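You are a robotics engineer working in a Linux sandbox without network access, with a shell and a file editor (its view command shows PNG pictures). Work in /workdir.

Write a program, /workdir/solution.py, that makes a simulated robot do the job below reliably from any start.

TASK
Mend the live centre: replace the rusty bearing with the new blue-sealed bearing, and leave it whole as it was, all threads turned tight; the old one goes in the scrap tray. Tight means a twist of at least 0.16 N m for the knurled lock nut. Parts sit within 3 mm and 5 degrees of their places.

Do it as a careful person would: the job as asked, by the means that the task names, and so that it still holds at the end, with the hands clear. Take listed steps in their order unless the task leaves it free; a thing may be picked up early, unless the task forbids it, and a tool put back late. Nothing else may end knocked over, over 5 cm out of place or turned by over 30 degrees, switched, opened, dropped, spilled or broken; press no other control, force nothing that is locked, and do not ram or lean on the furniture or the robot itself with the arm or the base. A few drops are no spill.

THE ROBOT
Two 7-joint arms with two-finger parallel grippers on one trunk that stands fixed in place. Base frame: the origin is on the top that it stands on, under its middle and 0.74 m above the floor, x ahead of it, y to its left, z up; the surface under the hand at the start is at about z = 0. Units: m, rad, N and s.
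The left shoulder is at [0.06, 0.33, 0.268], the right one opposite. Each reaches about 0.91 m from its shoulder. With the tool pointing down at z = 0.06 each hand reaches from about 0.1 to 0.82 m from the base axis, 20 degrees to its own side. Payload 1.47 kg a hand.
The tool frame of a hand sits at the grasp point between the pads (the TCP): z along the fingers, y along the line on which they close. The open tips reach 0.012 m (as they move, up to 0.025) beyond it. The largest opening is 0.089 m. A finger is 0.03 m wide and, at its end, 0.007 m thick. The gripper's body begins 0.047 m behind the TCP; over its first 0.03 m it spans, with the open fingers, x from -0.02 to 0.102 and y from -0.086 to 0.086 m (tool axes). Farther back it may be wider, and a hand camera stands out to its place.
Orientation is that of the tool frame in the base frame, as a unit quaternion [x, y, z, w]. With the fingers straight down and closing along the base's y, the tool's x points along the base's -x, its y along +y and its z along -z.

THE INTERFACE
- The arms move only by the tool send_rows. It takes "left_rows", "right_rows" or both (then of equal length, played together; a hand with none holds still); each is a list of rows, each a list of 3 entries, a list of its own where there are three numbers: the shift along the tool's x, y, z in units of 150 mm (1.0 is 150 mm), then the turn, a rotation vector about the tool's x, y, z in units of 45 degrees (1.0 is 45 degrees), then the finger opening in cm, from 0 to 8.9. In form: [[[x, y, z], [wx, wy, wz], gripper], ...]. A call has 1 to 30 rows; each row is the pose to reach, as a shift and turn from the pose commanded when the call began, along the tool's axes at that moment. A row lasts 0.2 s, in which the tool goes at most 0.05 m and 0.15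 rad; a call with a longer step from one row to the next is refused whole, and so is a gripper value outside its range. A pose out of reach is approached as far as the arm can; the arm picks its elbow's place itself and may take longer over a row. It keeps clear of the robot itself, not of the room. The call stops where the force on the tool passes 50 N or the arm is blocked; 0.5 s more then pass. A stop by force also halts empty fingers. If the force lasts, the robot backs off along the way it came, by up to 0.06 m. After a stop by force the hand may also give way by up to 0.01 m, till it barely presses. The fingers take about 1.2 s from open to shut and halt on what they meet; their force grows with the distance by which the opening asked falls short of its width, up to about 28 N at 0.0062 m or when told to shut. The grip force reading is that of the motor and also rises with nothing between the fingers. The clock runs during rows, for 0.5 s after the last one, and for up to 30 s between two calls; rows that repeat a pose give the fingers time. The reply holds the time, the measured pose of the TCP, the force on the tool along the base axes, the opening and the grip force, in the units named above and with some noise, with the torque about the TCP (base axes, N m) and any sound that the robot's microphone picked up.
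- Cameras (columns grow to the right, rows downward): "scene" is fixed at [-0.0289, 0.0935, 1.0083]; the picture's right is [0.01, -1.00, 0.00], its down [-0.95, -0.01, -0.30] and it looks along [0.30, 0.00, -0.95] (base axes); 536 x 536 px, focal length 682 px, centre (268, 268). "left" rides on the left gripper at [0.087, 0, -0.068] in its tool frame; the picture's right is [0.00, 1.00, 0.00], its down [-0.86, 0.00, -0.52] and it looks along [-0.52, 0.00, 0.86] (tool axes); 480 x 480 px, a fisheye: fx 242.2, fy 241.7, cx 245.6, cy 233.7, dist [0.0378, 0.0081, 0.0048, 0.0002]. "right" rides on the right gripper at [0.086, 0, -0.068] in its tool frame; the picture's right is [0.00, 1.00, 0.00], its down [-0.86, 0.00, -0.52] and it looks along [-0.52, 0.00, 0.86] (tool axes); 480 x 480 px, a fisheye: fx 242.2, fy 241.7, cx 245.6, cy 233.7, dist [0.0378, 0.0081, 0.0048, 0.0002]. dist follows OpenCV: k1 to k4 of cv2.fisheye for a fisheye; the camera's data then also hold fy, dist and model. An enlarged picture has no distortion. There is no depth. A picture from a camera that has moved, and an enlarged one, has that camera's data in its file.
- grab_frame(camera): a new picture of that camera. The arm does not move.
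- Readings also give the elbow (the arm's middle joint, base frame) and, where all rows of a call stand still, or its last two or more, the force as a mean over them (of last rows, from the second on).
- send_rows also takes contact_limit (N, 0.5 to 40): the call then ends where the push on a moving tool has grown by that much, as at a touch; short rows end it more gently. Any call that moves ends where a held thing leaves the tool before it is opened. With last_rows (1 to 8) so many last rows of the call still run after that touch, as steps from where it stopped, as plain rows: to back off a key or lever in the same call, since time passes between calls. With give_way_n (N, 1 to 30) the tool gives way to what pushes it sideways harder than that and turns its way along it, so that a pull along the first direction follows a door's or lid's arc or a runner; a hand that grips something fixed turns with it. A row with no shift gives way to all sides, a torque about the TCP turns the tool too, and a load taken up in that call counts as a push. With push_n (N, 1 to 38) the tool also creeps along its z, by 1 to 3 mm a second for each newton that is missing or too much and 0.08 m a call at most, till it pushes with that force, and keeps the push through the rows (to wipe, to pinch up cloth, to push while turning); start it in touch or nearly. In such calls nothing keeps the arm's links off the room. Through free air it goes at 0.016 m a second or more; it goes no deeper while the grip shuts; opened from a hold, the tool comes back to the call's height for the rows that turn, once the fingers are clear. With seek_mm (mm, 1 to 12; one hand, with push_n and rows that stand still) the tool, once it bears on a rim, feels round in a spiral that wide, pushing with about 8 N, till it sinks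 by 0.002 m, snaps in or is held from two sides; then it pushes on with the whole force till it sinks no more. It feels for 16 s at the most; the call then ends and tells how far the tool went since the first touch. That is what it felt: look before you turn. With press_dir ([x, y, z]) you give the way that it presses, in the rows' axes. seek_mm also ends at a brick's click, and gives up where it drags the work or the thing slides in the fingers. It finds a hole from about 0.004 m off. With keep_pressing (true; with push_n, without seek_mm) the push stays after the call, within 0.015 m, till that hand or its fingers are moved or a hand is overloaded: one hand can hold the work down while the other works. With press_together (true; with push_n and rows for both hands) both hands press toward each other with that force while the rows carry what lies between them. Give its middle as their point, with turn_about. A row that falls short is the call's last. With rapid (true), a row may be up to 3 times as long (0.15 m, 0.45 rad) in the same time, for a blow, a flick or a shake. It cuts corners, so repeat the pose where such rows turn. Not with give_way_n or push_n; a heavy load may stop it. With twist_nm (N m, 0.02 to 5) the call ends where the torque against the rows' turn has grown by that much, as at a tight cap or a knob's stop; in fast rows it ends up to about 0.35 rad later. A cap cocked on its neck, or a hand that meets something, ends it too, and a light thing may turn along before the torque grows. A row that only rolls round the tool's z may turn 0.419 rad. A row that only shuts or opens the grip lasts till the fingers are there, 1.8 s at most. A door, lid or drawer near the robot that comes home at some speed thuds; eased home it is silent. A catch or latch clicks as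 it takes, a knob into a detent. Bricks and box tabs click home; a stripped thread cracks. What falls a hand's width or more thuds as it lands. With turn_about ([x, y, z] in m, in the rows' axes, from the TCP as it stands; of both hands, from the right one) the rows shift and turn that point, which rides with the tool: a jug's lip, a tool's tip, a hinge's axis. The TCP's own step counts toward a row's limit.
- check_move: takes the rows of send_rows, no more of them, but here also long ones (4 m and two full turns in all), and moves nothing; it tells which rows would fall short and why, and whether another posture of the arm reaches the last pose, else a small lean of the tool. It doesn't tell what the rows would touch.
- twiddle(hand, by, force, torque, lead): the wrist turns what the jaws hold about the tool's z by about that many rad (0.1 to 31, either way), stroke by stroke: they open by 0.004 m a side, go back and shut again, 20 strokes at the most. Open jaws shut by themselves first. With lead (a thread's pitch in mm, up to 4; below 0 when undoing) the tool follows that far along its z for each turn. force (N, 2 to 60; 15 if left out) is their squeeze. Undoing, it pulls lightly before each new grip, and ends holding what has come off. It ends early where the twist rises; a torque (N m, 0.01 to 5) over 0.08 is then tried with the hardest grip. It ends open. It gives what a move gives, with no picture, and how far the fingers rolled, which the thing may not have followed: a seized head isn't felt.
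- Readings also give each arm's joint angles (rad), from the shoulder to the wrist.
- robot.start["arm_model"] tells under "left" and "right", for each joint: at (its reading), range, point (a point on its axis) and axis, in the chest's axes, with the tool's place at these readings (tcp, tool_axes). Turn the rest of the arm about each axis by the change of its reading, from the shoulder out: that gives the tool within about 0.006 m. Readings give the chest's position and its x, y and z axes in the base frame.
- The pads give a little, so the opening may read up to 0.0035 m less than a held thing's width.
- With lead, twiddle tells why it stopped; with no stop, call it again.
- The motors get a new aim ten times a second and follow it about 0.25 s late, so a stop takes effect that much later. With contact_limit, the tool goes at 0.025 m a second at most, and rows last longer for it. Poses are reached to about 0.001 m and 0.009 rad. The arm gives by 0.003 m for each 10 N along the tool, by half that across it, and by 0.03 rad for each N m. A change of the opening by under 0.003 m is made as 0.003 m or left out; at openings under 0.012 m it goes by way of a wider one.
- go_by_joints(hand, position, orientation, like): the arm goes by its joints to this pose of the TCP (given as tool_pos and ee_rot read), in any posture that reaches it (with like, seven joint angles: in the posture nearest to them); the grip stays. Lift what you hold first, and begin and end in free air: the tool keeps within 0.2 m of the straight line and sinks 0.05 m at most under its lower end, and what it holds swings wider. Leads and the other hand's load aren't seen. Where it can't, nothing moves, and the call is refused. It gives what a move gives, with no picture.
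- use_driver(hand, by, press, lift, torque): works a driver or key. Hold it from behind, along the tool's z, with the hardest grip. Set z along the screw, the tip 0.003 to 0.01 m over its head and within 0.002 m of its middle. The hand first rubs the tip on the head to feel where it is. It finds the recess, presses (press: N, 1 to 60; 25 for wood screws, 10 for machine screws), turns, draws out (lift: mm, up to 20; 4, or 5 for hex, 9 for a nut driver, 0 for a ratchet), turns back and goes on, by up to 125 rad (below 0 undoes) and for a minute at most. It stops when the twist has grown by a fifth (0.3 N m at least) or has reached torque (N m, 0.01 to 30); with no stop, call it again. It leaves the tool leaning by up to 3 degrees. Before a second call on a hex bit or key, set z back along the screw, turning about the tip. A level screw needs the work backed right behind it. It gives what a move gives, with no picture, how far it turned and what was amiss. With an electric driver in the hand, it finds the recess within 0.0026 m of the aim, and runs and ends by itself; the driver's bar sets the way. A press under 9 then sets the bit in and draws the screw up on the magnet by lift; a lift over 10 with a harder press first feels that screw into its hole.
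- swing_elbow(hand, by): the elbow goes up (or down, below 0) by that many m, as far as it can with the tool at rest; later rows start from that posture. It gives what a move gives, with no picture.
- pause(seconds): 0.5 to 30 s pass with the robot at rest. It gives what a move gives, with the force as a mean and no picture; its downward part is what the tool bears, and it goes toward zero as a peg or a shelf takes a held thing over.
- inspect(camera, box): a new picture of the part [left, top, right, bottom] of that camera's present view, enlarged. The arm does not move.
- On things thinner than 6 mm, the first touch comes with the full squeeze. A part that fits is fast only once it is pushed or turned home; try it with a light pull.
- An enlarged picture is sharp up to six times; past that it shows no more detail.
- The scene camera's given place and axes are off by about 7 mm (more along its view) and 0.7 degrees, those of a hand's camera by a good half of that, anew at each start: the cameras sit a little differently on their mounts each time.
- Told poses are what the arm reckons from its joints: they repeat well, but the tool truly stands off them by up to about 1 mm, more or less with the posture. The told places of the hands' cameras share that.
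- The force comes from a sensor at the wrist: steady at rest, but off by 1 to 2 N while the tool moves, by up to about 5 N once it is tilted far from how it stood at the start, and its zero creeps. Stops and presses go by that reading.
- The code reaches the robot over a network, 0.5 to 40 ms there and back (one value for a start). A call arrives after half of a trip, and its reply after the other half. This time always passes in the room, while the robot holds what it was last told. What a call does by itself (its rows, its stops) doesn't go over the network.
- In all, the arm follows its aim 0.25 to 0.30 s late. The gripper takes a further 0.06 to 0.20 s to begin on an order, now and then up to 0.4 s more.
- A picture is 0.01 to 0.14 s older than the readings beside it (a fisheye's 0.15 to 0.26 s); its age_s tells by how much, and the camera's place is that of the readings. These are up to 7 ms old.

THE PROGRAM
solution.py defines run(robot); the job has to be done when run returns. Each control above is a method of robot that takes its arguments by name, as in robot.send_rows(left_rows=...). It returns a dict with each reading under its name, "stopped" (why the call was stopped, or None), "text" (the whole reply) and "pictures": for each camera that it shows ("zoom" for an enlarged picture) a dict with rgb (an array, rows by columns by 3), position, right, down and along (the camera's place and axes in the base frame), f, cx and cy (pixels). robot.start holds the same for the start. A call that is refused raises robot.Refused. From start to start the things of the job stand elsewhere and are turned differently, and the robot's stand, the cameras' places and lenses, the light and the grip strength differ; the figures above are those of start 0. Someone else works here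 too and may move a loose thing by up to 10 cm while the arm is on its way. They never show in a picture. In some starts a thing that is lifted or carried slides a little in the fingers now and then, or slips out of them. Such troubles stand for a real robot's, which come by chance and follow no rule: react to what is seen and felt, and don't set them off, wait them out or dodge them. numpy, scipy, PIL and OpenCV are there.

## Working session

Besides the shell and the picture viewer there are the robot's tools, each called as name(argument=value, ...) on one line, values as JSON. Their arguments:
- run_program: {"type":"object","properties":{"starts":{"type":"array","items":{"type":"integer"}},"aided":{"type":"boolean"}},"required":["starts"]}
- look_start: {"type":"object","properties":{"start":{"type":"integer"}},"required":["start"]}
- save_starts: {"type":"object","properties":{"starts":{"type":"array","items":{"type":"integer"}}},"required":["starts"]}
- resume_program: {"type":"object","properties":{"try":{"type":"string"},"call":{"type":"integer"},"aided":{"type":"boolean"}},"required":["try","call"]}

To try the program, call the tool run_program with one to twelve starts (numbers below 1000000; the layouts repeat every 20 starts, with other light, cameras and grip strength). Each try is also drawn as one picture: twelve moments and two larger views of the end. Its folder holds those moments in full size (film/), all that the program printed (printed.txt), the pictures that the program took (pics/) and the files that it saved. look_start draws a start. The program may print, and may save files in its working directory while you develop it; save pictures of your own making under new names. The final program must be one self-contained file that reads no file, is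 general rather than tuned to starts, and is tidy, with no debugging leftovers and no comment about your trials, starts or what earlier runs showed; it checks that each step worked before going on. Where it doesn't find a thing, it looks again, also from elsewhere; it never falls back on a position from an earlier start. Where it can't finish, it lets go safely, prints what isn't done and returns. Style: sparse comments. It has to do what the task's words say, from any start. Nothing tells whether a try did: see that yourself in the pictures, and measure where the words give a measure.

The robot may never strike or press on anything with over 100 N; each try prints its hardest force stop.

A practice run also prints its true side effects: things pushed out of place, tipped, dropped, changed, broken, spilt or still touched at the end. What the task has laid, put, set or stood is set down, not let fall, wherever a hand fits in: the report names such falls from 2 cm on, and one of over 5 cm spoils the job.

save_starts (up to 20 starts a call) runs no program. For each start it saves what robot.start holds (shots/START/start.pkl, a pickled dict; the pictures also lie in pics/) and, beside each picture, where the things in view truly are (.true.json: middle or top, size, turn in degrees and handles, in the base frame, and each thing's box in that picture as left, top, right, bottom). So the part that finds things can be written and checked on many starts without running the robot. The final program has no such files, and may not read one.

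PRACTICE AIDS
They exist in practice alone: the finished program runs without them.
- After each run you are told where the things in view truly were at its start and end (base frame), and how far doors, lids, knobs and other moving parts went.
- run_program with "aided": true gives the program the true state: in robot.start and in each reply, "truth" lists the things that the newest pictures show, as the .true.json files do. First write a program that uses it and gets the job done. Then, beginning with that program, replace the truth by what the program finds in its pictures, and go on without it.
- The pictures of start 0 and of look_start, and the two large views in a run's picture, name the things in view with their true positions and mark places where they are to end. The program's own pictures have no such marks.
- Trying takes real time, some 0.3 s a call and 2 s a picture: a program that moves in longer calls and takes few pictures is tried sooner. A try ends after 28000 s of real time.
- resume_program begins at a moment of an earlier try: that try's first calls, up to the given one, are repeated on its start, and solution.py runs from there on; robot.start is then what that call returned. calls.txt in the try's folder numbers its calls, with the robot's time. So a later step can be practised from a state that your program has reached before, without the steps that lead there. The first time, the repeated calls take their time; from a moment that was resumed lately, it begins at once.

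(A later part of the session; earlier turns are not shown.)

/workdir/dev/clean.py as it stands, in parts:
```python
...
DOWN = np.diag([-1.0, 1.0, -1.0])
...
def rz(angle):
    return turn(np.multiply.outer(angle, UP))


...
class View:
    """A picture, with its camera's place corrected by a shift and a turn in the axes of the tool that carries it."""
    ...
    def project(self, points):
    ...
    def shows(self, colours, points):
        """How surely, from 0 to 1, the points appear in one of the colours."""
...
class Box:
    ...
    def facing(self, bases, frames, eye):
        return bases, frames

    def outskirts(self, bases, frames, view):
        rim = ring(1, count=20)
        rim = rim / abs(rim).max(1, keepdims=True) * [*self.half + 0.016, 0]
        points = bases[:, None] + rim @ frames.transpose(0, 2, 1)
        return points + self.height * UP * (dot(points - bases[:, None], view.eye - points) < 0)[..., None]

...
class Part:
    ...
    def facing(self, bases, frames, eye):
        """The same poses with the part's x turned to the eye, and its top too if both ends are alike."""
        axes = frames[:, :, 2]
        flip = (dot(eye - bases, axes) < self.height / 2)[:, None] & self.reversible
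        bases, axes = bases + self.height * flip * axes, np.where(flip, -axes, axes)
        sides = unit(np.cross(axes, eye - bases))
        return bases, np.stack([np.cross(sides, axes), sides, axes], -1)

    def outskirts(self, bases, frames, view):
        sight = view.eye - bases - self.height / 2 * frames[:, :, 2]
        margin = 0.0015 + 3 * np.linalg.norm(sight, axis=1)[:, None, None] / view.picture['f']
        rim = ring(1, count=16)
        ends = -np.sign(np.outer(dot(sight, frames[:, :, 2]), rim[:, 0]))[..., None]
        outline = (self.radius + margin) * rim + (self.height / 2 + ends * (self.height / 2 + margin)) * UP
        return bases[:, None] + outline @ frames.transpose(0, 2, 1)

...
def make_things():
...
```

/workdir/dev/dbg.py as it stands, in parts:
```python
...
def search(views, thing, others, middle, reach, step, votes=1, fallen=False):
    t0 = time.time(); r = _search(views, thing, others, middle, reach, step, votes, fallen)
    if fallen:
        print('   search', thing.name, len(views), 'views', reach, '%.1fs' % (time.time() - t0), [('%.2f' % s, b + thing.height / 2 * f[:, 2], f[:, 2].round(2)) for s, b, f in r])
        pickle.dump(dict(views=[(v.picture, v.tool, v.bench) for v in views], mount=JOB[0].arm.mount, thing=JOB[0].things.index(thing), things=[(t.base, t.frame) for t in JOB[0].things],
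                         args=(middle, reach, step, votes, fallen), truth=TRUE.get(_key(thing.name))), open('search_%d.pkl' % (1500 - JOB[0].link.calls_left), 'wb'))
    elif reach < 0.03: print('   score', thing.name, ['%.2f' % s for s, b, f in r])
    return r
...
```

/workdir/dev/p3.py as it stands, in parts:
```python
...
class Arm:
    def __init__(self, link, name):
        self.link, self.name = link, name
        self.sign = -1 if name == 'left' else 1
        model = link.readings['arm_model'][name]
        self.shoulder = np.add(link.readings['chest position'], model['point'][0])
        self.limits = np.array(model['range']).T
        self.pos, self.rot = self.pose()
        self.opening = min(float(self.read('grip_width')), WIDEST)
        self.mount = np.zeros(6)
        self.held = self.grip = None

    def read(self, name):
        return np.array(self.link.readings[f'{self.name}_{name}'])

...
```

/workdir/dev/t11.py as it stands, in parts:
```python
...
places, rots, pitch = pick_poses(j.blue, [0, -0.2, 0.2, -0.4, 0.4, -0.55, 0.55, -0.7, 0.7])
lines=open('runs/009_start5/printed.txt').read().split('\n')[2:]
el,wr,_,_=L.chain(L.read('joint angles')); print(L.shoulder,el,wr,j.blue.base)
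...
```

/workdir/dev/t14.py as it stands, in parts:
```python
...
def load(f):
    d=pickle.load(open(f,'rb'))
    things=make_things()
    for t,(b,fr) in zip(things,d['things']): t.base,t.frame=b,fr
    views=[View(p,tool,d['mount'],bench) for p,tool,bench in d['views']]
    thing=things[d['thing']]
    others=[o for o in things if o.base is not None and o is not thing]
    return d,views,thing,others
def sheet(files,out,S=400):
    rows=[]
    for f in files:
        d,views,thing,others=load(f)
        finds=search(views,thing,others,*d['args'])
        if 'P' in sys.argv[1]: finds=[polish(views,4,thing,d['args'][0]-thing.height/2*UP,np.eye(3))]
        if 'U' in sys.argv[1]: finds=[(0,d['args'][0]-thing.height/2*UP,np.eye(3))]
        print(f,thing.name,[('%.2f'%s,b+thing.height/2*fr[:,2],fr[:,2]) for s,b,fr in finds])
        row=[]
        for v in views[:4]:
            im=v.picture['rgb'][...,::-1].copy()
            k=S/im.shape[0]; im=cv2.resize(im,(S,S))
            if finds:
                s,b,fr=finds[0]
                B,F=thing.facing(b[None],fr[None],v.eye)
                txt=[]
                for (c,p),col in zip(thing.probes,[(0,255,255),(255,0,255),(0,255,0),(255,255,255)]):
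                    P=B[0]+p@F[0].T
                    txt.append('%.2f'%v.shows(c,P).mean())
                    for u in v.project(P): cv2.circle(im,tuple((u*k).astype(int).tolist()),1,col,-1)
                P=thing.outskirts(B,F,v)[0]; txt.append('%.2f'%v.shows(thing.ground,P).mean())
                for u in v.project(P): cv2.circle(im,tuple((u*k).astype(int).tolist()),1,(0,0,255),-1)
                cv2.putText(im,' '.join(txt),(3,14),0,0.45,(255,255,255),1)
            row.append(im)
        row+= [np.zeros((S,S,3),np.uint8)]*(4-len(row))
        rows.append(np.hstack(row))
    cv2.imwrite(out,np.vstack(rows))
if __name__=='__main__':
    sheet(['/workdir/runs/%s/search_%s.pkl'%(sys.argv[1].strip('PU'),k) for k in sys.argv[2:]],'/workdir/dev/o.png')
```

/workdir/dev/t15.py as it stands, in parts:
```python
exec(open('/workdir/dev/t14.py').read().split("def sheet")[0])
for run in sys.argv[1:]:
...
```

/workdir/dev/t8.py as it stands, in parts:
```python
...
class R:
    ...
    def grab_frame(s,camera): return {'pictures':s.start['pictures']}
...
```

View /workdir/dev/o.png

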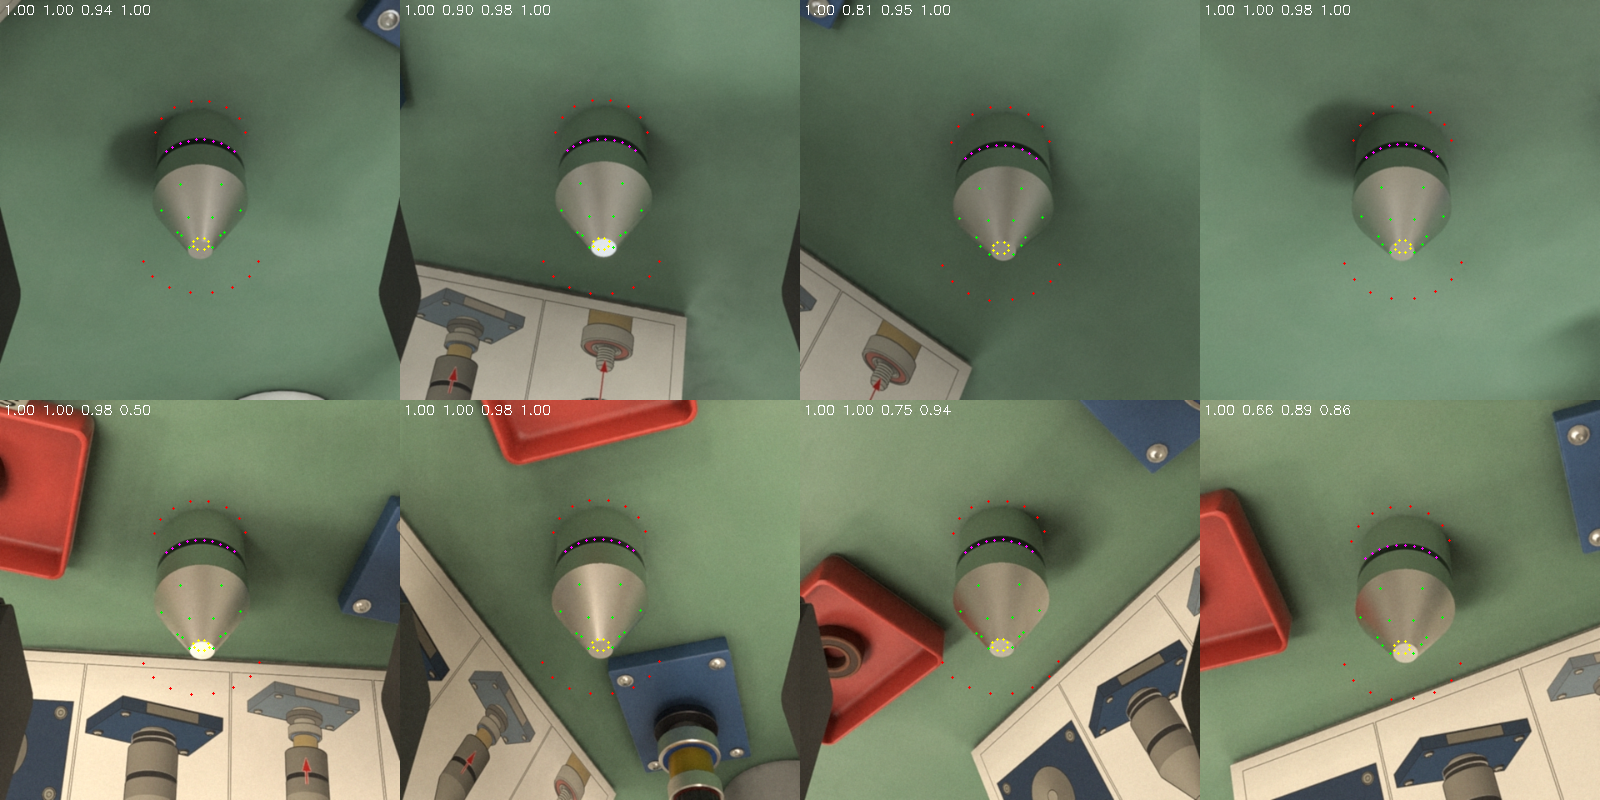

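```bash
cd /workdir; cat > dev/t16.py <<'E'
exec(open('/workdir/dev/t14.py').read().split("def sheet")[0])
import json, os
from PIL import Image
def pic(f):
    j=json.load(open(f[:-4]+'.json')); j['rgb']=np.array(Image.open(f).convert('RGB')); return j
out=[]
for run in sys.argv[1:]:
    run='/workdir/runs/'+run
    L=open(run+'/printed.txt').read().split('\n')
    k=[i for i,l in enumerate(L) if 'confirm cone' in l][0]
    l=[l for l in L[:k] if re.match(r'\s+#\d+',l)][-1]; n=int(re.findall(r'#(\d+)',l)[0])
    st=sorted(glob.glob(run+'/state_*.pkl'),key=lambda f:int(re.findall(r'\d+',f)[-1])); st=[f for f in st if int(re.findall(r'\d+',f)[-1])<=n][-1]
    d=pickle.load(open(st,'rb')); arm=d['arm']; mount=d['arms'][arm=='right'][0]
    calls=[c for c in open(run+'/calls.txt').read().split('\n')]
    fs=sorted(glob.glob(run+'/pics/*_%s.png'%arm)); 
    p=np.array(eval(re.findall(r'p=(\[.*?\])',l)[0])); yaw=np.radians(float(re.findall(r'yaw=(\S+)',l)[0])); R=rz(yaw+np.pi)@DOWN
    eye=p+R@[0.087,0,-0.068]
    f=min(fs,key=lambda f:np.linalg.norm(np.array(json.load(open(f[:-4]+'.json'))['position'])-eye))
    things=make_things()
    for t,(b,fr) in zip(things,d['things']): t.base,t.frame=b,fr
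    thing=things[3]; v=View(pic(f),(p,R),mount)
    finds=search([v],thing,[o for o in things if o is not thing],thing.base,0.025,0.0025)
    s,b,fr=finds[0]; im=cv2.resize(v.picture['rgb'][...,::-1],None,fx=2,fy=2); k=2
    B,F=thing.facing(b[None],fr[None],v.eye); txt=[]
    for (c,p),col in zip(thing.probes,[(0,255,255),(255,0,255),(0,255,0),(255,255,255)]):
        P=B[0]+p@F[0].T; txt.append('%.2f'%v.shows(c,P).mean())
        for u in v.project(P): cv2.circle(im,tuple((u*k).astype(int).tolist()),1,col,-1)
    P=thing.outskirts(B,F,v)[0]; txt.append('%.2f'%v.shows(thing.ground,P).mean())
    for u in v.project(P): cv2.circle(im,tuple((u*k).astype(int).tolist()),1,(0,0,255),-1)
    im=im[200:700,240:740].copy(); cv2.putText(im,' '.join(txt),(3,14),0,0.45,(255,255,255),1); out.append(im)
    print(run,'%.2f'%s,txt,b-thing.base)
out+=[0*out[0]]*(-len(out)%3)
cv2.imwrite('/workdir/dev/o.png',np.vstack([np.hstack(out[i:i+3]) for i in range(0,len(out),3)]))
E
python3 dev/t16.py 018_start{28,34,21,38,22,25}
```

```text
/workdir/runs/018_start28 0.44 ['1.00', '0.48', '0.92', '1.00'] [0.    0.002 0.   ]
/workdir/runs/018_start34 0.44 ['1.00', '0.83', '0.95', '0.95'] [0.001 0.001 0.   ]
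/workdir/runs/018_start21 0.79 ['1.00', '0.87', '0.97', '0.94'] [-0. -0.  0.]
/workdir/runs/018_start38 0.77 ['1.00', '0.85', '0.91', '1.00'] [0. 0. 0.]
/workdir/runs/018_start22 0.90 ['1.00', '0.92', '0.99', '1.00'] [0. 0. 0.]
/workdir/runs/018_start25 0.96 ['1.00', '0.98', '0.98', '1.00'] [0. 0. 0.]
```

View /workdir/dev/o.png

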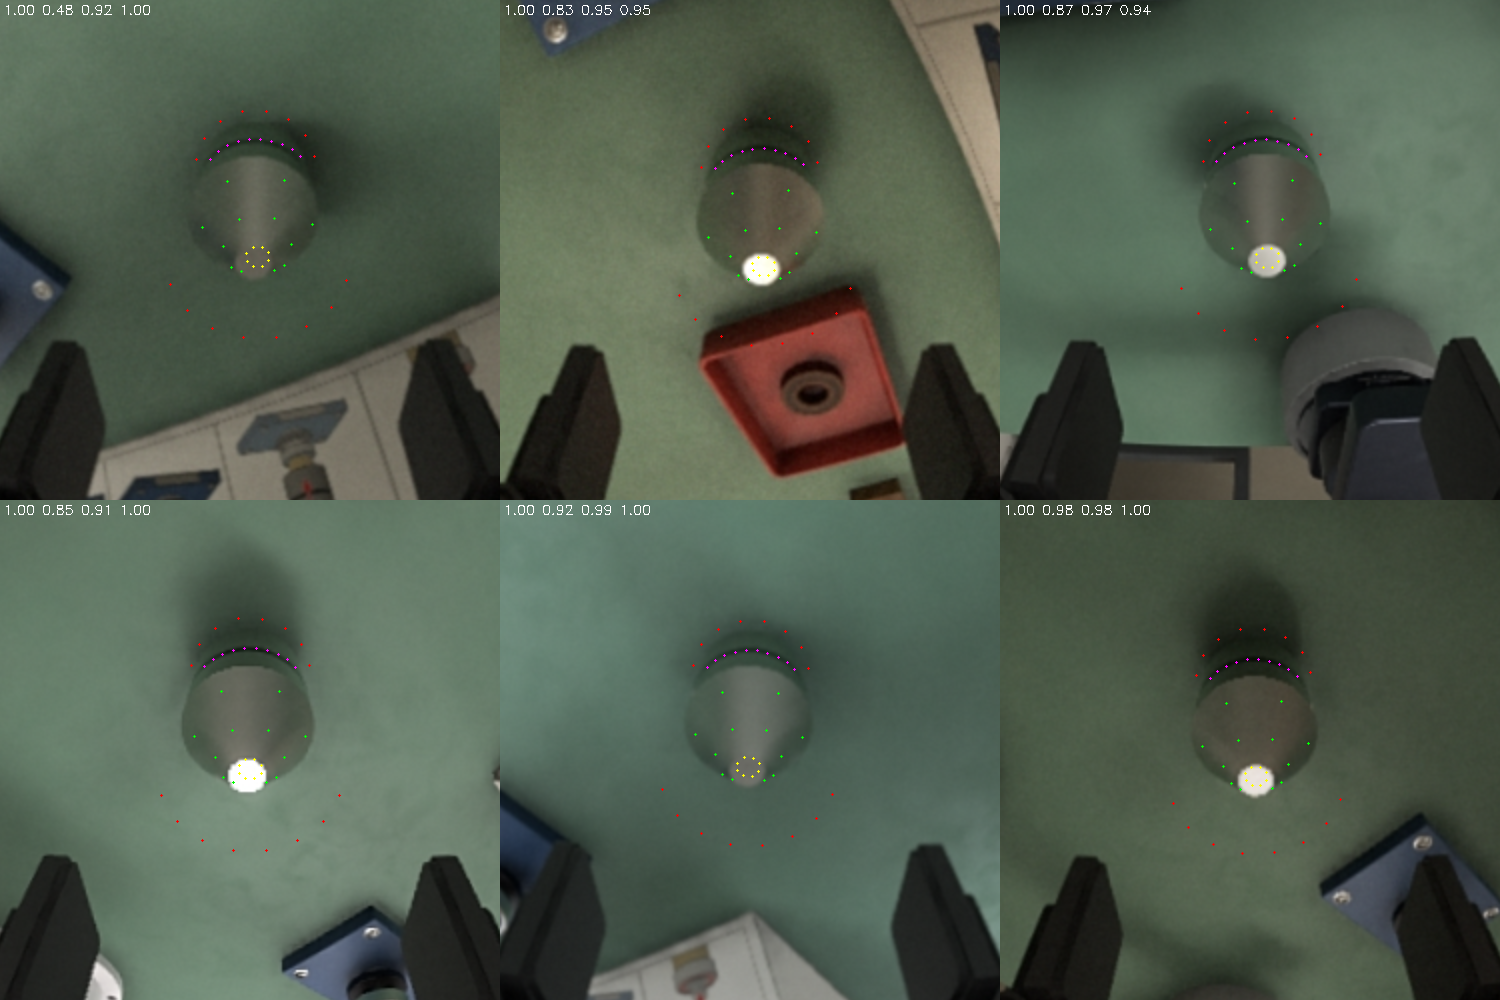

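```bash
cd /workdir; awk '/>> fit_on blue/{f=1} f{print} />> fit_on spacer/{exit}' runs/018_start38/printed.txt | cut -c1-170 | grep -vE "share|score" | head -110
```

```text
>> fit_on blue bearing t=242 #152
>> pick_up blue bearing t=242 #152
      #153 242.9 send1 p=[0.2596, -0.1402, 0.1389] yaw=0 tilt=0.3 F=[0.0, 0.1, -0.1] Tz=0.000 w=0.0659  
      #154 244.3 go_b p=[0.2592, -0.1403, 0.3299] yaw=0 tilt=0.3 F=[-0.4, 0.6, 0.1] Tz=0.000 w=0.0659  
      #155 246.9 go_b p=[0.2628, 0.4341, 0.3297] yaw=45 tilt=23.0 F=[-0.9, 1.3, 0.3] Tz=0.090 w=0.0659  
      #156 248.3 go_b p=[0.263, 0.4342, 0.1343] yaw=45 tilt=23.3 F=[-0.8, 1.5, -0.1] Tz=0.100 w=0.0659  
   hover left [0.2633 0.434  0.1345] strain 0.00 q [-0.553 -0.365 -0.009  2.662  0.094  1.241  0.173]
   confirm blue bearing True 
      #160 249.4 send1 p=[0.2631, 0.4361, 0.1347] yaw=45 tilt=22.8 F=[-0.5, 1.0, 0.0] Tz=0.060 w=0.0659  
   hover left [0.2635 0.4359 0.1345] strain 0.00 q [-0.557 -0.368 -0.007  2.663  0.087  1.236  0.175]
      #162 250.6 send3 p=[0.2394, 0.4116, 0.0538] yaw=45 tilt=23.0 F=[-0.3, 1.0, 0.2] Tz=0.050 w=0.0659  
      #163 252.9 send9 p=[0.2328, 0.4058, 0.0315] yaw=45 tilt=22.8 F=[-0.4, 1.2, 0.1] Tz=0.060 w=0.0659 {'contact_limit': 5} 
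      #164 254.5 send2 p=[0.2328, 0.4057, 0.0314] yaw=45 tilt=22.8 F=[-0.4, 1.2, 0.3] Tz=0.060 w=0.0416  
      #165 256.6 send8 p=[0.2631, 0.4358, 0.1343] yaw=45 tilt=22.8 F=[-0.4, 1.1, -0.8] Tz=0.060 w=0.0416  
>> park blue bearing t=257 #165
      #166 258.2 go_b p=[0.2632, 0.4357, 0.3304] yaw=45 tilt=22.8 F=[-0.5, 1.4, -0.5] Tz=0.070 w=0.0416  
      #167 260.9 go_b p=[0.1849, -0.1096, 0.3296] yaw=22 tilt=22.8 F=[0.0, 1.8, -0.7] Tz=0.090 w=0.0416  
      #168 262.2 go_b p=[0.1855, -0.1095, 0.1348] yaw=22 tilt=23.1 F=[-0.6, 1.5, -0.9] Tz=0.090 w=0.0416  
   hover left [ 0.1855 -0.1092  0.1345] strain 0.00 q [0.991 0.106 0.145 2.229 0.504 0.892 1.189]
      #170 263.4 send3 p=[0.1547, -0.122, 0.0541] yaw=22 tilt=23.1 F=[-0.5, 1.8, -0.7] Tz=0.110 w=0.0416  
      #171 266.1 send11 p=[0.1452, -0.1258, 0.0317] yaw=22 tilt=23.1 F=[-0.6, 1.7, 0.2] Tz=0.090 w=0.0416 {'contact_limit': 4} stopped in row 11 (left hand): the force on
      #172 267.4 send2 p=[0.1452, -0.1258, 0.0316] yaw=22 tilt=23.1 F=[-0.4, 1.6, -0.1] Tz=0.090 w=0.0556  
      #173 269.5 send8 p=[0.1849, -0.1098, 0.131] yaw=22 tilt=23.0 F=[-0.4, 1.4, -0.1] Tz=0.080 w=0.0556  
>> pick_up blue bearing t=270 #173
      #174 270.7 send1 p=[0.1848, -0.1099, 0.1309] yaw=22 tilt=23.0 F=[-0.2, 1.4, 0.0] Tz=0.080 w=0.0656  
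      #175 272.1 go_b p=[0.141, -0.1273, 0.1395] yaw=-23 tilt=0.4 F=[0.2, 0.1, -0.3] Tz=0.000 w=0.0656  
   hover left [ 0.1415 -0.1274  0.1395] strain 0.00 q [ 1.234  0.096  0.166  2.201 -0.028  0.845  1.021]
   confirm blue bearing True 
      #179 273.2 send1 p=[0.1416, -0.128, 0.1391] yaw=-22 tilt=0.2 F=[0.1, 0.0, -0.5] Tz=0.000 w=0.0656  
   hover left [ 0.1413 -0.1282  0.1395] strain 0.00 q [ 1.232  0.099  0.166  2.196 -0.026  0.845  1.023]
      #181 274.5 send3 p=[0.1409, -0.1283, 0.0511] yaw=-23 tilt=0.3 F=[0.5, 0.6, 0.3] Tz=0.010 w=0.0656  
      #182 276.8 send9 p=[0.1409, -0.1281, 0.0277] yaw=-22 tilt=0.2 F=[0.0, 0.1, -0.1] Tz=0.000 w=0.0656 {'contact_limit': 5} 
      #183 278.3 send2 p=[0.1409, -0.1281, 0.0279] yaw=-22 tilt=0.2 F=[0.1, 0.2, 0.0] Tz=0.000 w=0.0413  
>> centre blue bearing t=278 #183
      #184 280.3 send5 p=[0.1409, -0.1281, 0.0277] yaw=68 tilt=0.1 F=[0.1, 0.3, -0.5] Tz=-0.010 w=0.0537  
      #185 281.8 send2 p=[0.1412, -0.1281, 0.0277] yaw=68 tilt=0.1 F=[0.0, 0.2, -0.3] Tz=0.000 w=0.0413  
      #186 283.9 send8 p=[0.1417, -0.1286, 0.1399] yaw=68 tilt=0.1 F=[0.1, 0.3, -0.8] Tz=-0.010 w=0.0413  
      #187 285.7 go_b p=[0.2601, 0.1598, 0.1399] yaw=113 tilt=0.3 F=[0.1, 0.2, -1.0] Tz=0.000 w=0.0413  
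   hover left [0.2601 0.1591 0.1395] strain 0.00 q [ 0.661 -0.639  0.049  2.866  0.033  0.911  2.648]
      #189 291.9 send30 p=[0.2605, 0.1593, 0.089] yaw=113 tilt=0.2 F=[0.2, 0.3, -0.7] Tz=0.000 w=0.0413 {'contact_limit': 8} stopped in row 28 (left hand): the force on t
      #190 292.6 send1 p=[0.2599, 0.1587, 0.0903] yaw=113 tilt=0.3 F=[1.4, 0.2, -0.2] Tz=0.000 w=0.0413  
      #191 294.0 send15 p=[0.2606, 0.1591, 0.0887] yaw=113 tilt=0.2 F=[0.0, 0.5, -0.9] Tz=-0.010 w=0.0413 {'contact_limit': 8} stopped in row 4 (left hand): the force on 
      #192 294.7 send1 p=[0.2602, 0.1585, 0.0904] yaw=113 tilt=0.2 F=[0.3, 0.3, -0.8] Tz=0.000 w=0.0413  
      #193 295.9 send15 p=[0.2609, 0.1581, 0.0889] yaw=113 tilt=0.3 F=[0.4, 0.8, 0.1] Tz=0.000 w=0.0413 {'contact_limit': 8} stopped in row 4 (left hand): the force on th
      #194 296.6 send1 p=[0.2607, 0.1594, 0.0895] yaw=113 tilt=0.2 F=[0.3, 0.4, -0.9] Tz=-0.010 w=0.0413  
      #195 298.3 send15 p=[0.2606, 0.1596, 0.0849] yaw=113 tilt=0.3 F=[0.1, 0.1, -0.3] Tz=-0.010 w=0.0413 {'contact_limit': 8} stopped in row 6 (left hand): the force on 
      #196 299.0 send1 p=[0.2605, 0.1596, 0.085] yaw=113 tilt=0.3 F=[0.8, -0.6, -2.8] Tz=-0.010 w=0.0413  
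      #197 300.2 send13 p=[0.2606, 0.1596, 0.0849] yaw=113 tilt=0.1 F=[-0.4, 0.4, -0.1] Tz=-0.010 w=0.0413 {'contact_limit': 8} stopped in row 4 (left hand): the force on
      #198 300.9 send1 p=[0.2604, 0.1595, 0.085] yaw=113 tilt=0.4 F=[3.5, 1.3, -3.3] Tz=-0.010 w=0.0413  
      #199 302.2 send13 p=[0.2605, 0.1595, 0.0849] yaw=113 tilt=0.3 F=[0.2, 0.6, 0.0] Tz=-0.010 w=0.0413 {'contact_limit': 8} stopped in row 3 (left hand): the force on t
      #200 302.9 send1 p=[0.2603, 0.1595, 0.085] yaw=113 tilt=0.6 F=[6.6, 3.3, -3.8] Tz=-0.020 w=0.0413  
      #201 304.1 send13 p=[0.2604, 0.1595, 0.0851] yaw=113 tilt=0.4 F=[3.4, 2.9, -0.6] Tz=0.000 w=0.0413 {'contact_limit': 8} stopped in row 3 (left hand): the force on t
      #202 304.8 send1 p=[0.2602, 0.1593, 0.0851] yaw=113 tilt=0.6 F=[9.6, 10.3, -2.2] Tz=-0.020 w=0.0413  
      #203 305.9 send13 p=[0.2603, 0.1594, 0.0851] yaw=113 tilt=0.6 F=[0.9, 1.3, -0.1] Tz=-0.010 w=0.0413 {'contact_limit': 8} stopped in row 3 (left hand): the force on 
      #204 306.7 send1 p=[0.2604, 0.1592, 0.0852] yaw=113 tilt=0.7 F=[0.8, 5.0, -0.5] Tz=-0.010 w=0.0413  
      #205 307.7 send13 p=[0.2604, 0.1593, 0.0851] yaw=113 tilt=0.7 F=[0.1, 4.0, 1.4] Tz=-0.010 w=0.0413 {'contact_limit': 8} stopped in row 3 (left hand): the force on t
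      #206 308.5 send1 p=[0.2606, 0.1592, 0.0851] yaw=113 tilt=0.8 F=[-2.5, 3.6, 0.4] Tz=0.000 w=0.0413  
      #207 309.6 send13 p=[0.2607, 0.1592, 0.0851] yaw=113 tilt=0.8 F=[-4.0, 2.1, 2.3] Tz=-0.010 w=0.0413 {'contact_limit': 8} stopped in row 3 (left hand): the force on 
      #208 310.3 send1 p=[0.2606, 0.1593, 0.0851] yaw=113 tilt=0.6 F=[-2.3, 1.5, -0.2] Tz=0.000 w=0.0413  
      #209 311.5 send13 p=[0.2607, 0.1594, 0.085] yaw=113 tilt=0.4 F=[-3.3, -0.5, 1.4] Tz=0.000 w=0.0413 {'contact_limit': 8} stopped in row 3 (left hand): the force on t
      #210 312.2 send1 p=[0.2606, 0.1594, 0.0851] yaw=113 tilt=0.5 F=[0.3, -0.2, -2.7] Tz=-0.010 w=0.0413  
      #211 313.4 send13 p=[0.2606, 0.1594, 0.085] yaw=113 tilt=0.5 F=[-0.3, 0.7, -0.1] Tz=-0.010 w=0.0413 {'contact_limit': 8} stopped in row 4 (left hand): the force on 
      #212 314.2 send1 p=[0.2603, 0.1595, 0.0853] yaw=113 tilt=0.6 F=[3.3, -1.3, -4.1] Tz=-0.010 w=0.0413  
      #213 315.6 send13 p=[0.2602, 0.1595, 0.0847] yaw=113 tilt=0.9 F=[4.2, 1.4, -3.5] Tz=-0.020 w=0.0413 {'contact_limit': 8} stopped in row 4 (left hand): the force on 
Trying again: the blue bearing does not go down to its seat.
>> recover blue bearing t=316 #213
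      #214 316.9 send4 p=[0.2584, 0.1593, 0.1399] yaw=113 tilt=0.5 F=[0.0, 0.2, -0.9] Tz=0.000 w=0.0413  
>> fit_on blue bearing t=317 #214
>> park blue bearing t=317 #214
      #215 318.9 go_b p=[0.1413, -0.1279, 0.1395] yaw=45 tilt=0.2 F=[0.3, 0.6, -1.0] Tz=0.000 w=0.0413  
   hover left [ 0.1416 -0.1273  0.1395] strain 0.00 q [ 1.25   0.099  0.147  2.194 -0.014  0.852  2.187]
      #217 320.0 send3 p=[0.1415, -0.1278, 0.0527] yaw=45 tilt=0.2 F=[0.2, 0.0, -1.0] Tz=0.000 w=0.0413  
      #218 322.4 send10 p=[0.1413, -0.1272, 0.0298] yaw=45 tilt=0.2 F=[0.0, 0.3, -0.8] Tz=0.000 w=0.0413 {'contact_limit': 4} stopped in row 10 (left hand): the force on 
      #219 323.8 send2 p=[0.1413, -0.1272, 0.0299] yaw=45 tilt=0.2 F=[0.0, 0.4, -0.2] Tz=0.000 w=0.0556  
      #220 325.9 send8 p=[0.1412, -0.1273, 0.1394] yaw=45 tilt=0.2 F=[0.2, 0.5, -0.1] Tz=0.000 w=0.0556  
>> pick_up blue bearing t=326 #220
      #221 326.8 send1 p=[0.1412, -0.1273, 0.1394] yaw=45 tilt=0.2 F=[0.2, 0.5, -0.3] Tz=-0.010 w=0.0656  
      #222 329.0 go_b p=[0.1412, -0.1272, 0.1391] yaw=-22 tilt=0.3 F=[0.1, 0.6, -0.2] Tz=0.000 w=0.0656  
   hover left [ 0.1415 -0.1274  0.1395] strain 0.00 q [ 1.26   0.099  0.136  2.194 -0.019  0.853  1.018]
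   confirm blue bearing True 
      #226 330.0 send1 p=[0.1406, -0.1286, 0.1393] yaw=-22 tilt=0.3 F=[0.2, 0.4, -0.1] Tz=-0.010 w=0.0656  
   hover left [ 0.1408 -0.128   0.1395] strain 0.00 q [ 1.262  0.103  0.138  2.19  -0.019  0.853  1.021]
      #228 331.2 send3 p=[0.1411, -0.1282, 0.0515] yaw=-22 tilt=0.1 F=[0.1, 0.1, 0.1] Tz=0.000 w=0.0656  
      #229 333.5 send9 p=[0.1412, -0.1276, 0.0275] yaw=-22 tilt=0.1 F=[0.1, 0.3, 0.1] Tz=0.000 w=0.0656 {'contact_limit': 5} 
      #230 335.2 send2 p=[0.1408, -0.1277, 0.0275] yaw=-22 tilt=0.1 F=[0.2, 0.4, -0.1] Tz=0.000 w=0.0413  
>> centre blue bearing t=335 #230
      #231 337.2 send5 p=[0.1413, -0.1281, 0.0272] yaw=68 tilt=0.3 F=[0.1, 0.4, -0.6] Tz=0.000 w=0.0537  
      #232 338.7 send2 p=[0.1412, -0.1281, 0.0271] yaw=68 tilt=0.3 F=[0.2, 0.4, 0.0] Tz=-0.010 w=0.0413  
      #233 340.9 send8 p=[0.1412, -0.1272, 0.1393] yaw=68 tilt=0.3 F=[0.2, 0.5, -1.0] Tz=-0.010 w=0.0413  
      #234 342.8 go_b p=[0.2604, 0.1591, 0.1393] yaw=68 tilt=0.2 F=[0.1, 0.2, -1.2] Tz=0.000 w=0.0413  
   hover left [0.2601 0.1588 0.1395] strain 0.00 q [ 0.723 -0.627 -0.019  2.861 -0.012  0.911  1.895]
      #236 348.7 send30 p=[0.2604, 0.159, 0.0904] yaw=68 tilt=0.3 F=[-0.1, 1.2, 0.1] Tz=0.000 w=0.0413 {'contact_limit': 8} stopped in row 27 (left hand): the force on th
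      #237 349.4 send1 p=[0.2591, 0.159, 0.0913] yaw=68 tilt=0.3 F=[0.4, 0.5, -0.7] Tz=0.000 w=0.0413  
      #238 350.7 send16 p=[0.2603, 0.1586, 0.0899] yaw=68 tilt=0.3 F=[0.3, 0.6, -1.1] Tz=-0.010 w=0.0413 {'contact_limit': 8} stopped in row 4 (left hand): the force on t
      #239 351.5 send1 p=[0.2604, 0.1577, 0.091] yaw=68 tilt=0.3 F=[-0.1, 0.5, -1.0] Tz=-0.010 w=0.0413  
      #240 352.7 send16 p=[0.2604, 0.1583, 0.0895] yaw=68 tilt=0.3 F=[-0.2, 1.1, -0.3] Tz=-0.010 w=0.0413 {'contact_limit': 8} stopped in row 4 (left hand): the force on 
      #241 353.4 send1 p=[0.2615, 0.1587, 0.0902] yaw=68 tilt=0.3 F=[0.0, 0.5, -1.1] Tz=0.000 w=0.0413  
      #242 354.7 send16 p=[0.2608, 0.1587, 0.0897] yaw=68 tilt=0.3 F=[-0.5, 0.6, 0.0] Tz=0.000 w=0.0413 {'contact_limit': 8} stopped in row 4 (left hand): the force on th
      #243 355.4 send1 p=[0.2604, 0.1597, 0.0905] yaw=68 tilt=0.3 F=[0.1, 0.7, -0.9] Tz=-0.010 w=0.0413  
      #244 359.4 send16 p=[0.2606, 0.1597, 0.0633] yaw=68 tilt=0.3 F=[-0.3, 0.5, -0.2] Tz=-0.010 w=0.0413 {'contact_limit': 8} stopped in row 16 (left hand): the force on
      #245 360.7 send2 p=[0.2607, 0.1597, 0.0632] yaw=68 tilt=0.3 F=[-0.1, 0.4, -0.1] Tz=0.000 w=0.0556  
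      #246 362.4 send6 p=[0.2603, 0.1597, 0.1399] yaw=68 tilt=0.3 F=[-0.2, 0.4, -0.2] Tz=-0.010 w=0.0556  
      #247 363.2 send1 p=[0.2601, 0.1601, 0.1491] yaw=68 tilt=0.3 F=[0.0, 0.6, -0.6] Tz=-0.010 w=0.0556  
      #248 364.5 send1 p=[0.2603, 0.16, 0.1495] yaw=68 tilt=0.3 F=[0.1, 0.5, -0.3] Tz=-0.010 w=0.0235  
      #249 365.2 send1 p=[0.2603, 0.1588, 0.1496] yaw=68 tilt=0.3 F=[-0.1, 0.5, -0.5] Tz=-0.010 w=0.0235  
   hover left [0.2602 0.159  0.1495] strain 0.00 q [ 0.689 -0.649  0.016  2.841  0.016  0.951  1.873]
      #251 371.3 send28 p=[0.2605, 0.1589, 0.0733] yaw=68 tilt=0.3 F=[-0.1, 0.6, 0.4] Tz=-0.010 w=0.0235 {'contact_limit': 5} stopped in row 28 (left hand): the force on 
      #252 373.1 send6 p=[0.2603, 0.1593, 0.1493] yaw=68 tilt=0.3 F=[0.1, 0.5, -0.3] Tz=-0.010 w=0.0235  
   felt blue bearing True 0.3 mm over its seat
>> fit_on spacer t=373 #252
```

```bash
cd /workdir; awk '/>> fit_on spacer/{f=1} f{print} />> hunt/{if(f) exit}' runs/018_start34/printed.txt | cut -c1-170 | grep -vE "share|score" | head -40; grep -A12 ">> park spacer" runs/018_start34/printed.txt | cut -c1-170 | head -14; grep calibrated runs/018_*/printed.txt | sed 's/.*walls//; s/array//g; s/np.float64//g'
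```

```text
>> fit_on spacer t=356 #204
>> pick_up spacer t=356 #204
      #205 357.6 send1 p=[0.1411, -0.0569, 0.1493] yaw=-135 tilt=0.3 F=[0.8, -0.4, -0.1] Tz=0.000 w=0.0539  
      #206 359.1 go_b p=[-0.0342, -0.1051, 0.1417] yaw=-90 tilt=11.4 F=[0.6, -0.2, 0.0] Tz=-0.020 w=0.0539  
   hover right [-0.0341 -0.1052  0.1412] strain 0.44 q [ 1.897 -0.531  0.014  2.763  0.08   1.1   -2.845]
   confirm spacer True 
      #210 360.2 send1 p=[-0.034, -0.1049, 0.1417] yaw=-90 tilt=11.5 F=[0.8, -0.2, 0.0] Tz=-0.020 w=0.0539  
   hover right [-0.0343 -0.1047  0.1412] strain 0.42 q [ 1.897 -0.529  0.012  2.763  0.082  1.1   -2.848]
      #212 361.3 send3 p=[-0.0341, -0.1209, 0.0613] yaw=-90 tilt=11.6 F=[0.5, -0.2, 0.2] Tz=-0.010 w=0.0539  
      #213 364.1 send11 p=[-0.0339, -0.1265, 0.0314] yaw=-90 tilt=11.5 F=[0.5, -0.1, 0.1] Tz=-0.010 w=0.0539 {'contact_limit': 5} 
      #214 366.0 send2 p=[-0.0339, -0.1267, 0.0315] yaw=-90 tilt=11.5 F=[0.6, -0.1, 0.1] Tz=-0.010 w=0.0000  
Trying again: the spacer is not between the fingers.
>> recover spacer t=366 #214
      #215 367.6 send1 p=[-0.0339, -0.1267, 0.0314] yaw=-90 tilt=11.5 F=[0.5, -0.1, 0.1] Tz=-0.010 w=0.0464  
      #216 369.9 send9 p=[-0.0341, -0.1022, 0.1534] yaw=-90 tilt=11.4 F=[0.6, -0.1, -0.1] Tz=-0.020 w=0.0464  
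      #217 371.0 send1 p=[-0.0341, -0.1022, 0.1534] yaw=-90 tilt=11.4 F=[0.5, -0.2, 0.0] Tz=-0.020 w=0.0244  
      #218 372.5 go_b p=[0.141, -0.0568, 0.1553] yaw=-135 tilt=0.0 F=[0.3, -0.4, 0.2] Tz=0.000 w=0.0244  
   hover right [ 0.1414 -0.0566  0.1555] strain 0.20 q [ 1.288 -0.564 -0.005  2.772 -0.002  0.934 -2.646]
      #220 377.8 send24 p=[0.1412, -0.0572, 0.0847] yaw=-135 tilt=0.1 F=[0.6, -0.1, 0.1] Tz=0.000 w=0.0244 {'contact_limit': 5} 
      #221 379.4 send5 p=[0.1416, -0.056, 0.156] yaw=-135 tilt=0.1 F=[0.5, -0.3, -0.3] Tz=-0.010 w=0.0244  
   felt spacer False -6.3 mm over its seat
>> hunt spacer t=379 #221
>> park spacer t=240 #125
      #126 241.6 go_b p=[0.1413, -0.0563, 0.4202] yaw=-135 tilt=0.1 F=[0.3, -0.3, -0.6] Tz=0.000 w=0.0299  
      #127 247.0 go_b p=[-0.0345, -0.1292, 0.4202] yaw=22 tilt=0.1 F=[0.2, -0.2, -0.5] Tz=0.010 w=0.0299  
      #128 248.7 go_b p=[-0.0342, -0.1294, 0.1406] yaw=22 tilt=0.0 F=[0.2, -0.1, -0.3] Tz=0.000 w=0.0299  
   hover right [-0.0341 -0.1293  0.141 ] strain 5.48 q [ 1.958 -0.859  0.059  2.976  0.051  1.025  1.578]
      #130 249.8 send3 p=[-0.0342, -0.1299, 0.0541] yaw=22 tilt=0.2 F=[0.2, -0.6, -0.3] Tz=0.010 w=0.0299  
      #131 252.6 send11 p=[-0.0346, -0.1292, 0.0287] yaw=22 tilt=0.0 F=[0.3, -0.4, 0.3] Tz=0.000 w=0.0299 {'contact_limit': 4} stopped in row 11 (right hand): the force o
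      #132 253.9 send2 p=[-0.0346, -0.1292, 0.0286] yaw=22 tilt=0.0 F=[0.2, -0.3, 0.2] Tz=0.010 w=0.0440  
      #133 256.1 send8 p=[-0.0341, -0.1297, 0.1413] yaw=22 tilt=0.1 F=[0.1, -0.3, 0.0] Tz=0.000 w=0.0440  
>> scrap rusty bearing t=256 #133
>> pull_off rusty bearing t=256 #133
      #134 257.2 send1 p=[-0.0341, -0.1296, 0.1413] yaw=22 tilt=0.1 F=[0.5, -0.4, 0.0] Tz=0.000 w=0.0581  
      #135 258.9 go_b p=[-0.0339, -0.129, 0.4196] yaw=22 tilt=0.3 F=[0.2, -0.2, 0.1] Tz=0.000 w=0.0581  
--
 [(([-0.01,  1.  ,  0.  ]), (0.62)), (([ 0.01, -1.  , -0.  ]), (1.22)), (([ 1.  ,  0.01, -0.  ]), (1.2))]
 [(([-0.,  1.,  0.]), (0.63)), (([ 0., -1., -0.]), (1.23)), (([ 1.,  0., -0.]), (1.21))]
 [(([-0.,  1.,  0.]), (0.62)), (([ 0., -1., -0.]), (1.22)), (([ 1.,  0., -0.]), (0.51))]
 [(([-0.,  1.,  0.]), (0.63)), (([ 0., -1., -0.]), (1.23)), (([ 1.,  0., -0.]), (1.2))]
 [(([-0.71,  0.7 ,  0.  ]), (0.61)), (([ 0.71, -0.7 , -0.  ]), (1.31)), (([ 0.7 ,  0.71, -0.  ]), (1.56))]
 [(([0., 1., 0.]), (0.63)), (([-0., -1., -0.]), (1.23)), (([ 1., -0., -0.]), (1.07))]
```

```bash
cd /workdir; cat > solution.py <<'E'
import numpy as np
def show(r, h='left'):
    print(r['clock'], r[h+'_tool_pos'], r[h+'_ee_rot'], r[h+'_wrist_force'], r[h+'_grip_width'], r['stopped']); print('   ', r['text'][:400].replace('\n',' | '))
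def run(robot):
    show(robot.start)
    r = robot.send_rows(left_rows=[[[0,0,0],[0,0,0],0.0]]*5, push_n=10, seek_mm=3); show(r)
    r = robot.pause(seconds=0.5); show(r)
    robot.grab_frame(camera='left')
E
sed -n 186,192p runs/018_start38/calls.txt | cut -c1-200
```

```text
186 283.9 s send_rows
187 285.7 s go_by_joints
188 285.7 s check_move
189 291.9 s send_rows
190 292.6 s send_rows
191 294.0 s send_rows
192 294.7 s send_rows
```

resume_program(try="018_start38", call=189, aided=true)

```text
start 38: the program ran to its end; ended at 299 s after 3 calls; force stops 0; side effects: centre bearing is still touched; picture: runs/019_start38/film.png
truly, at the start (base frame, m): blue-sealed bearing middle [0.23, 0.402, 0.006], turned 118.0 degrees; cone head middle [0.26, 0.16, 0.076], turned -90.0 degrees; centre scrap top [0.26, -0.14, 0.004], turned -90.0 degrees; leaflet middle [0.516, 0.045, 0.133], turned -89.0 degrees; scrap tray middle [0.26, -0.14, 0.014], turned -90.0 degrees
truly, at the end (base frame, m): blue-sealed bearing middle [0.26, 0.16, 0.042], turned 145.0 degrees; brass spacer middle [0.333, -0.016, 0.009], turned -112.0 degrees; red-sealed bearing middle [0.162, 0.033, 0.006], turned -90.0 degrees; cone head middle [0.355, 0.39, 0.044], turned 0.0 degrees; knurled lock nut middle [0.277, 0.03, 0.007], turned -16.0 degrees; rusty bearing middle [0.26, -0.141, 0.01], turned -174.0 degrees; centre scrap top [0.26, -0.14, 0.004], turned -90.0 degrees; leaflet middle [0.516, 0.045, 0.133], turned -89.0 degrees; scrap tray middle [0.26, -0.14, 0.014], turned -90.0 degrees; leaflet middle [0.539, -0.53, 0.133], turned -90.0 degrees
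291.9 [0.2604, 0.1591, 0.0891] [0.555, 0.832, 0.001, 0.001] [0.2, 0.3, -0.7] 0.0413 stopped in row 28 (left hand): the force on the tool changed by as much as was asked; the commanded pose now lies on the row's line, as far along as the tool got
    clock: 291.9 | left_tool_pos: [0.2604, 0.1591, 0.0891] | left_ee_rot: [0.555, 0.832, 0.001, 0.001] | left_wrist_force: [0.2, 0.3, -0.7] | left_ft_torque: [-0.04, 0.02, 0.0] | left_grip_width: 0.0413 | left_grasp_force: 26.4 | left_joint angles: [0.651, -0.483, 0.066, 2.939, 0.047, 0.684, 2.639] | left_elbow: [-0.0139, 0.382, 0.5521] | right_tool_pos: [0.3502, -0.488, 0.4797] | right_ee_rot: [0.924, 0.384, 0.0, -0.001
298.4 [0.2599, 0.1604, 0.0626] [0.555, 0.832, -0.006, 0.009] [-0.2, 0.1, 0.3] 0.0413 stopped in row 5 (left hand): it sank and bears again, or is held from two sides; the commanded pose is now the measured one
    clock: 298.4 | left_tool_pos: [0.2599, 0.1604, 0.0626] | left_ee_rot: [0.555, 0.832, -0.006, 0.009] | left_wrist_force: [-0.2, 0.1, 0.3] | left_mean force: [-0.2, 0.32, 5.14] | left_ft_torque: [-0.05, -0.05, 0.0] | left_grip_width: 0.0413 | left_grasp_force: 26.7 | left_joint angles: [0.646, -0.394, 0.068, 2.983, 0.07, 0.536, 2.613] | left_elbow: [0.006, 0.366, 0.5589] | right_tool_pos: [0.3502, -0.4879, 0.4797] | righ
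299.4 [0.2599, 0.1604, 0.0626] [0.555, 0.832, -0.006, 0.009] [-0.3, 0.4, -0.2] 0.0413 None
    clock: 299.4 | left_tool_pos: [0.2599, 0.1604, 0.0626] | left_ee_rot: [0.555, 0.832, -0.006, 0.009] | left_wrist_force: [-0.3, 0.4, -0.2] | left_mean force: [-0.24, 0.16, -0.05] | left_ft_torque: [-0.06, -0.03, 0.0] | left_grip_width: 0.0413 | left_grasp_force: 26.9 | left_joint angles: [0.646, -0.394, 0.068, 2.983, 0.07, 0.536, 2.613] | left_elbow: [0.006, 0.366, 0.5589] | right_tool_pos: [0.3502, -0.4879, 0.4797] | r
```

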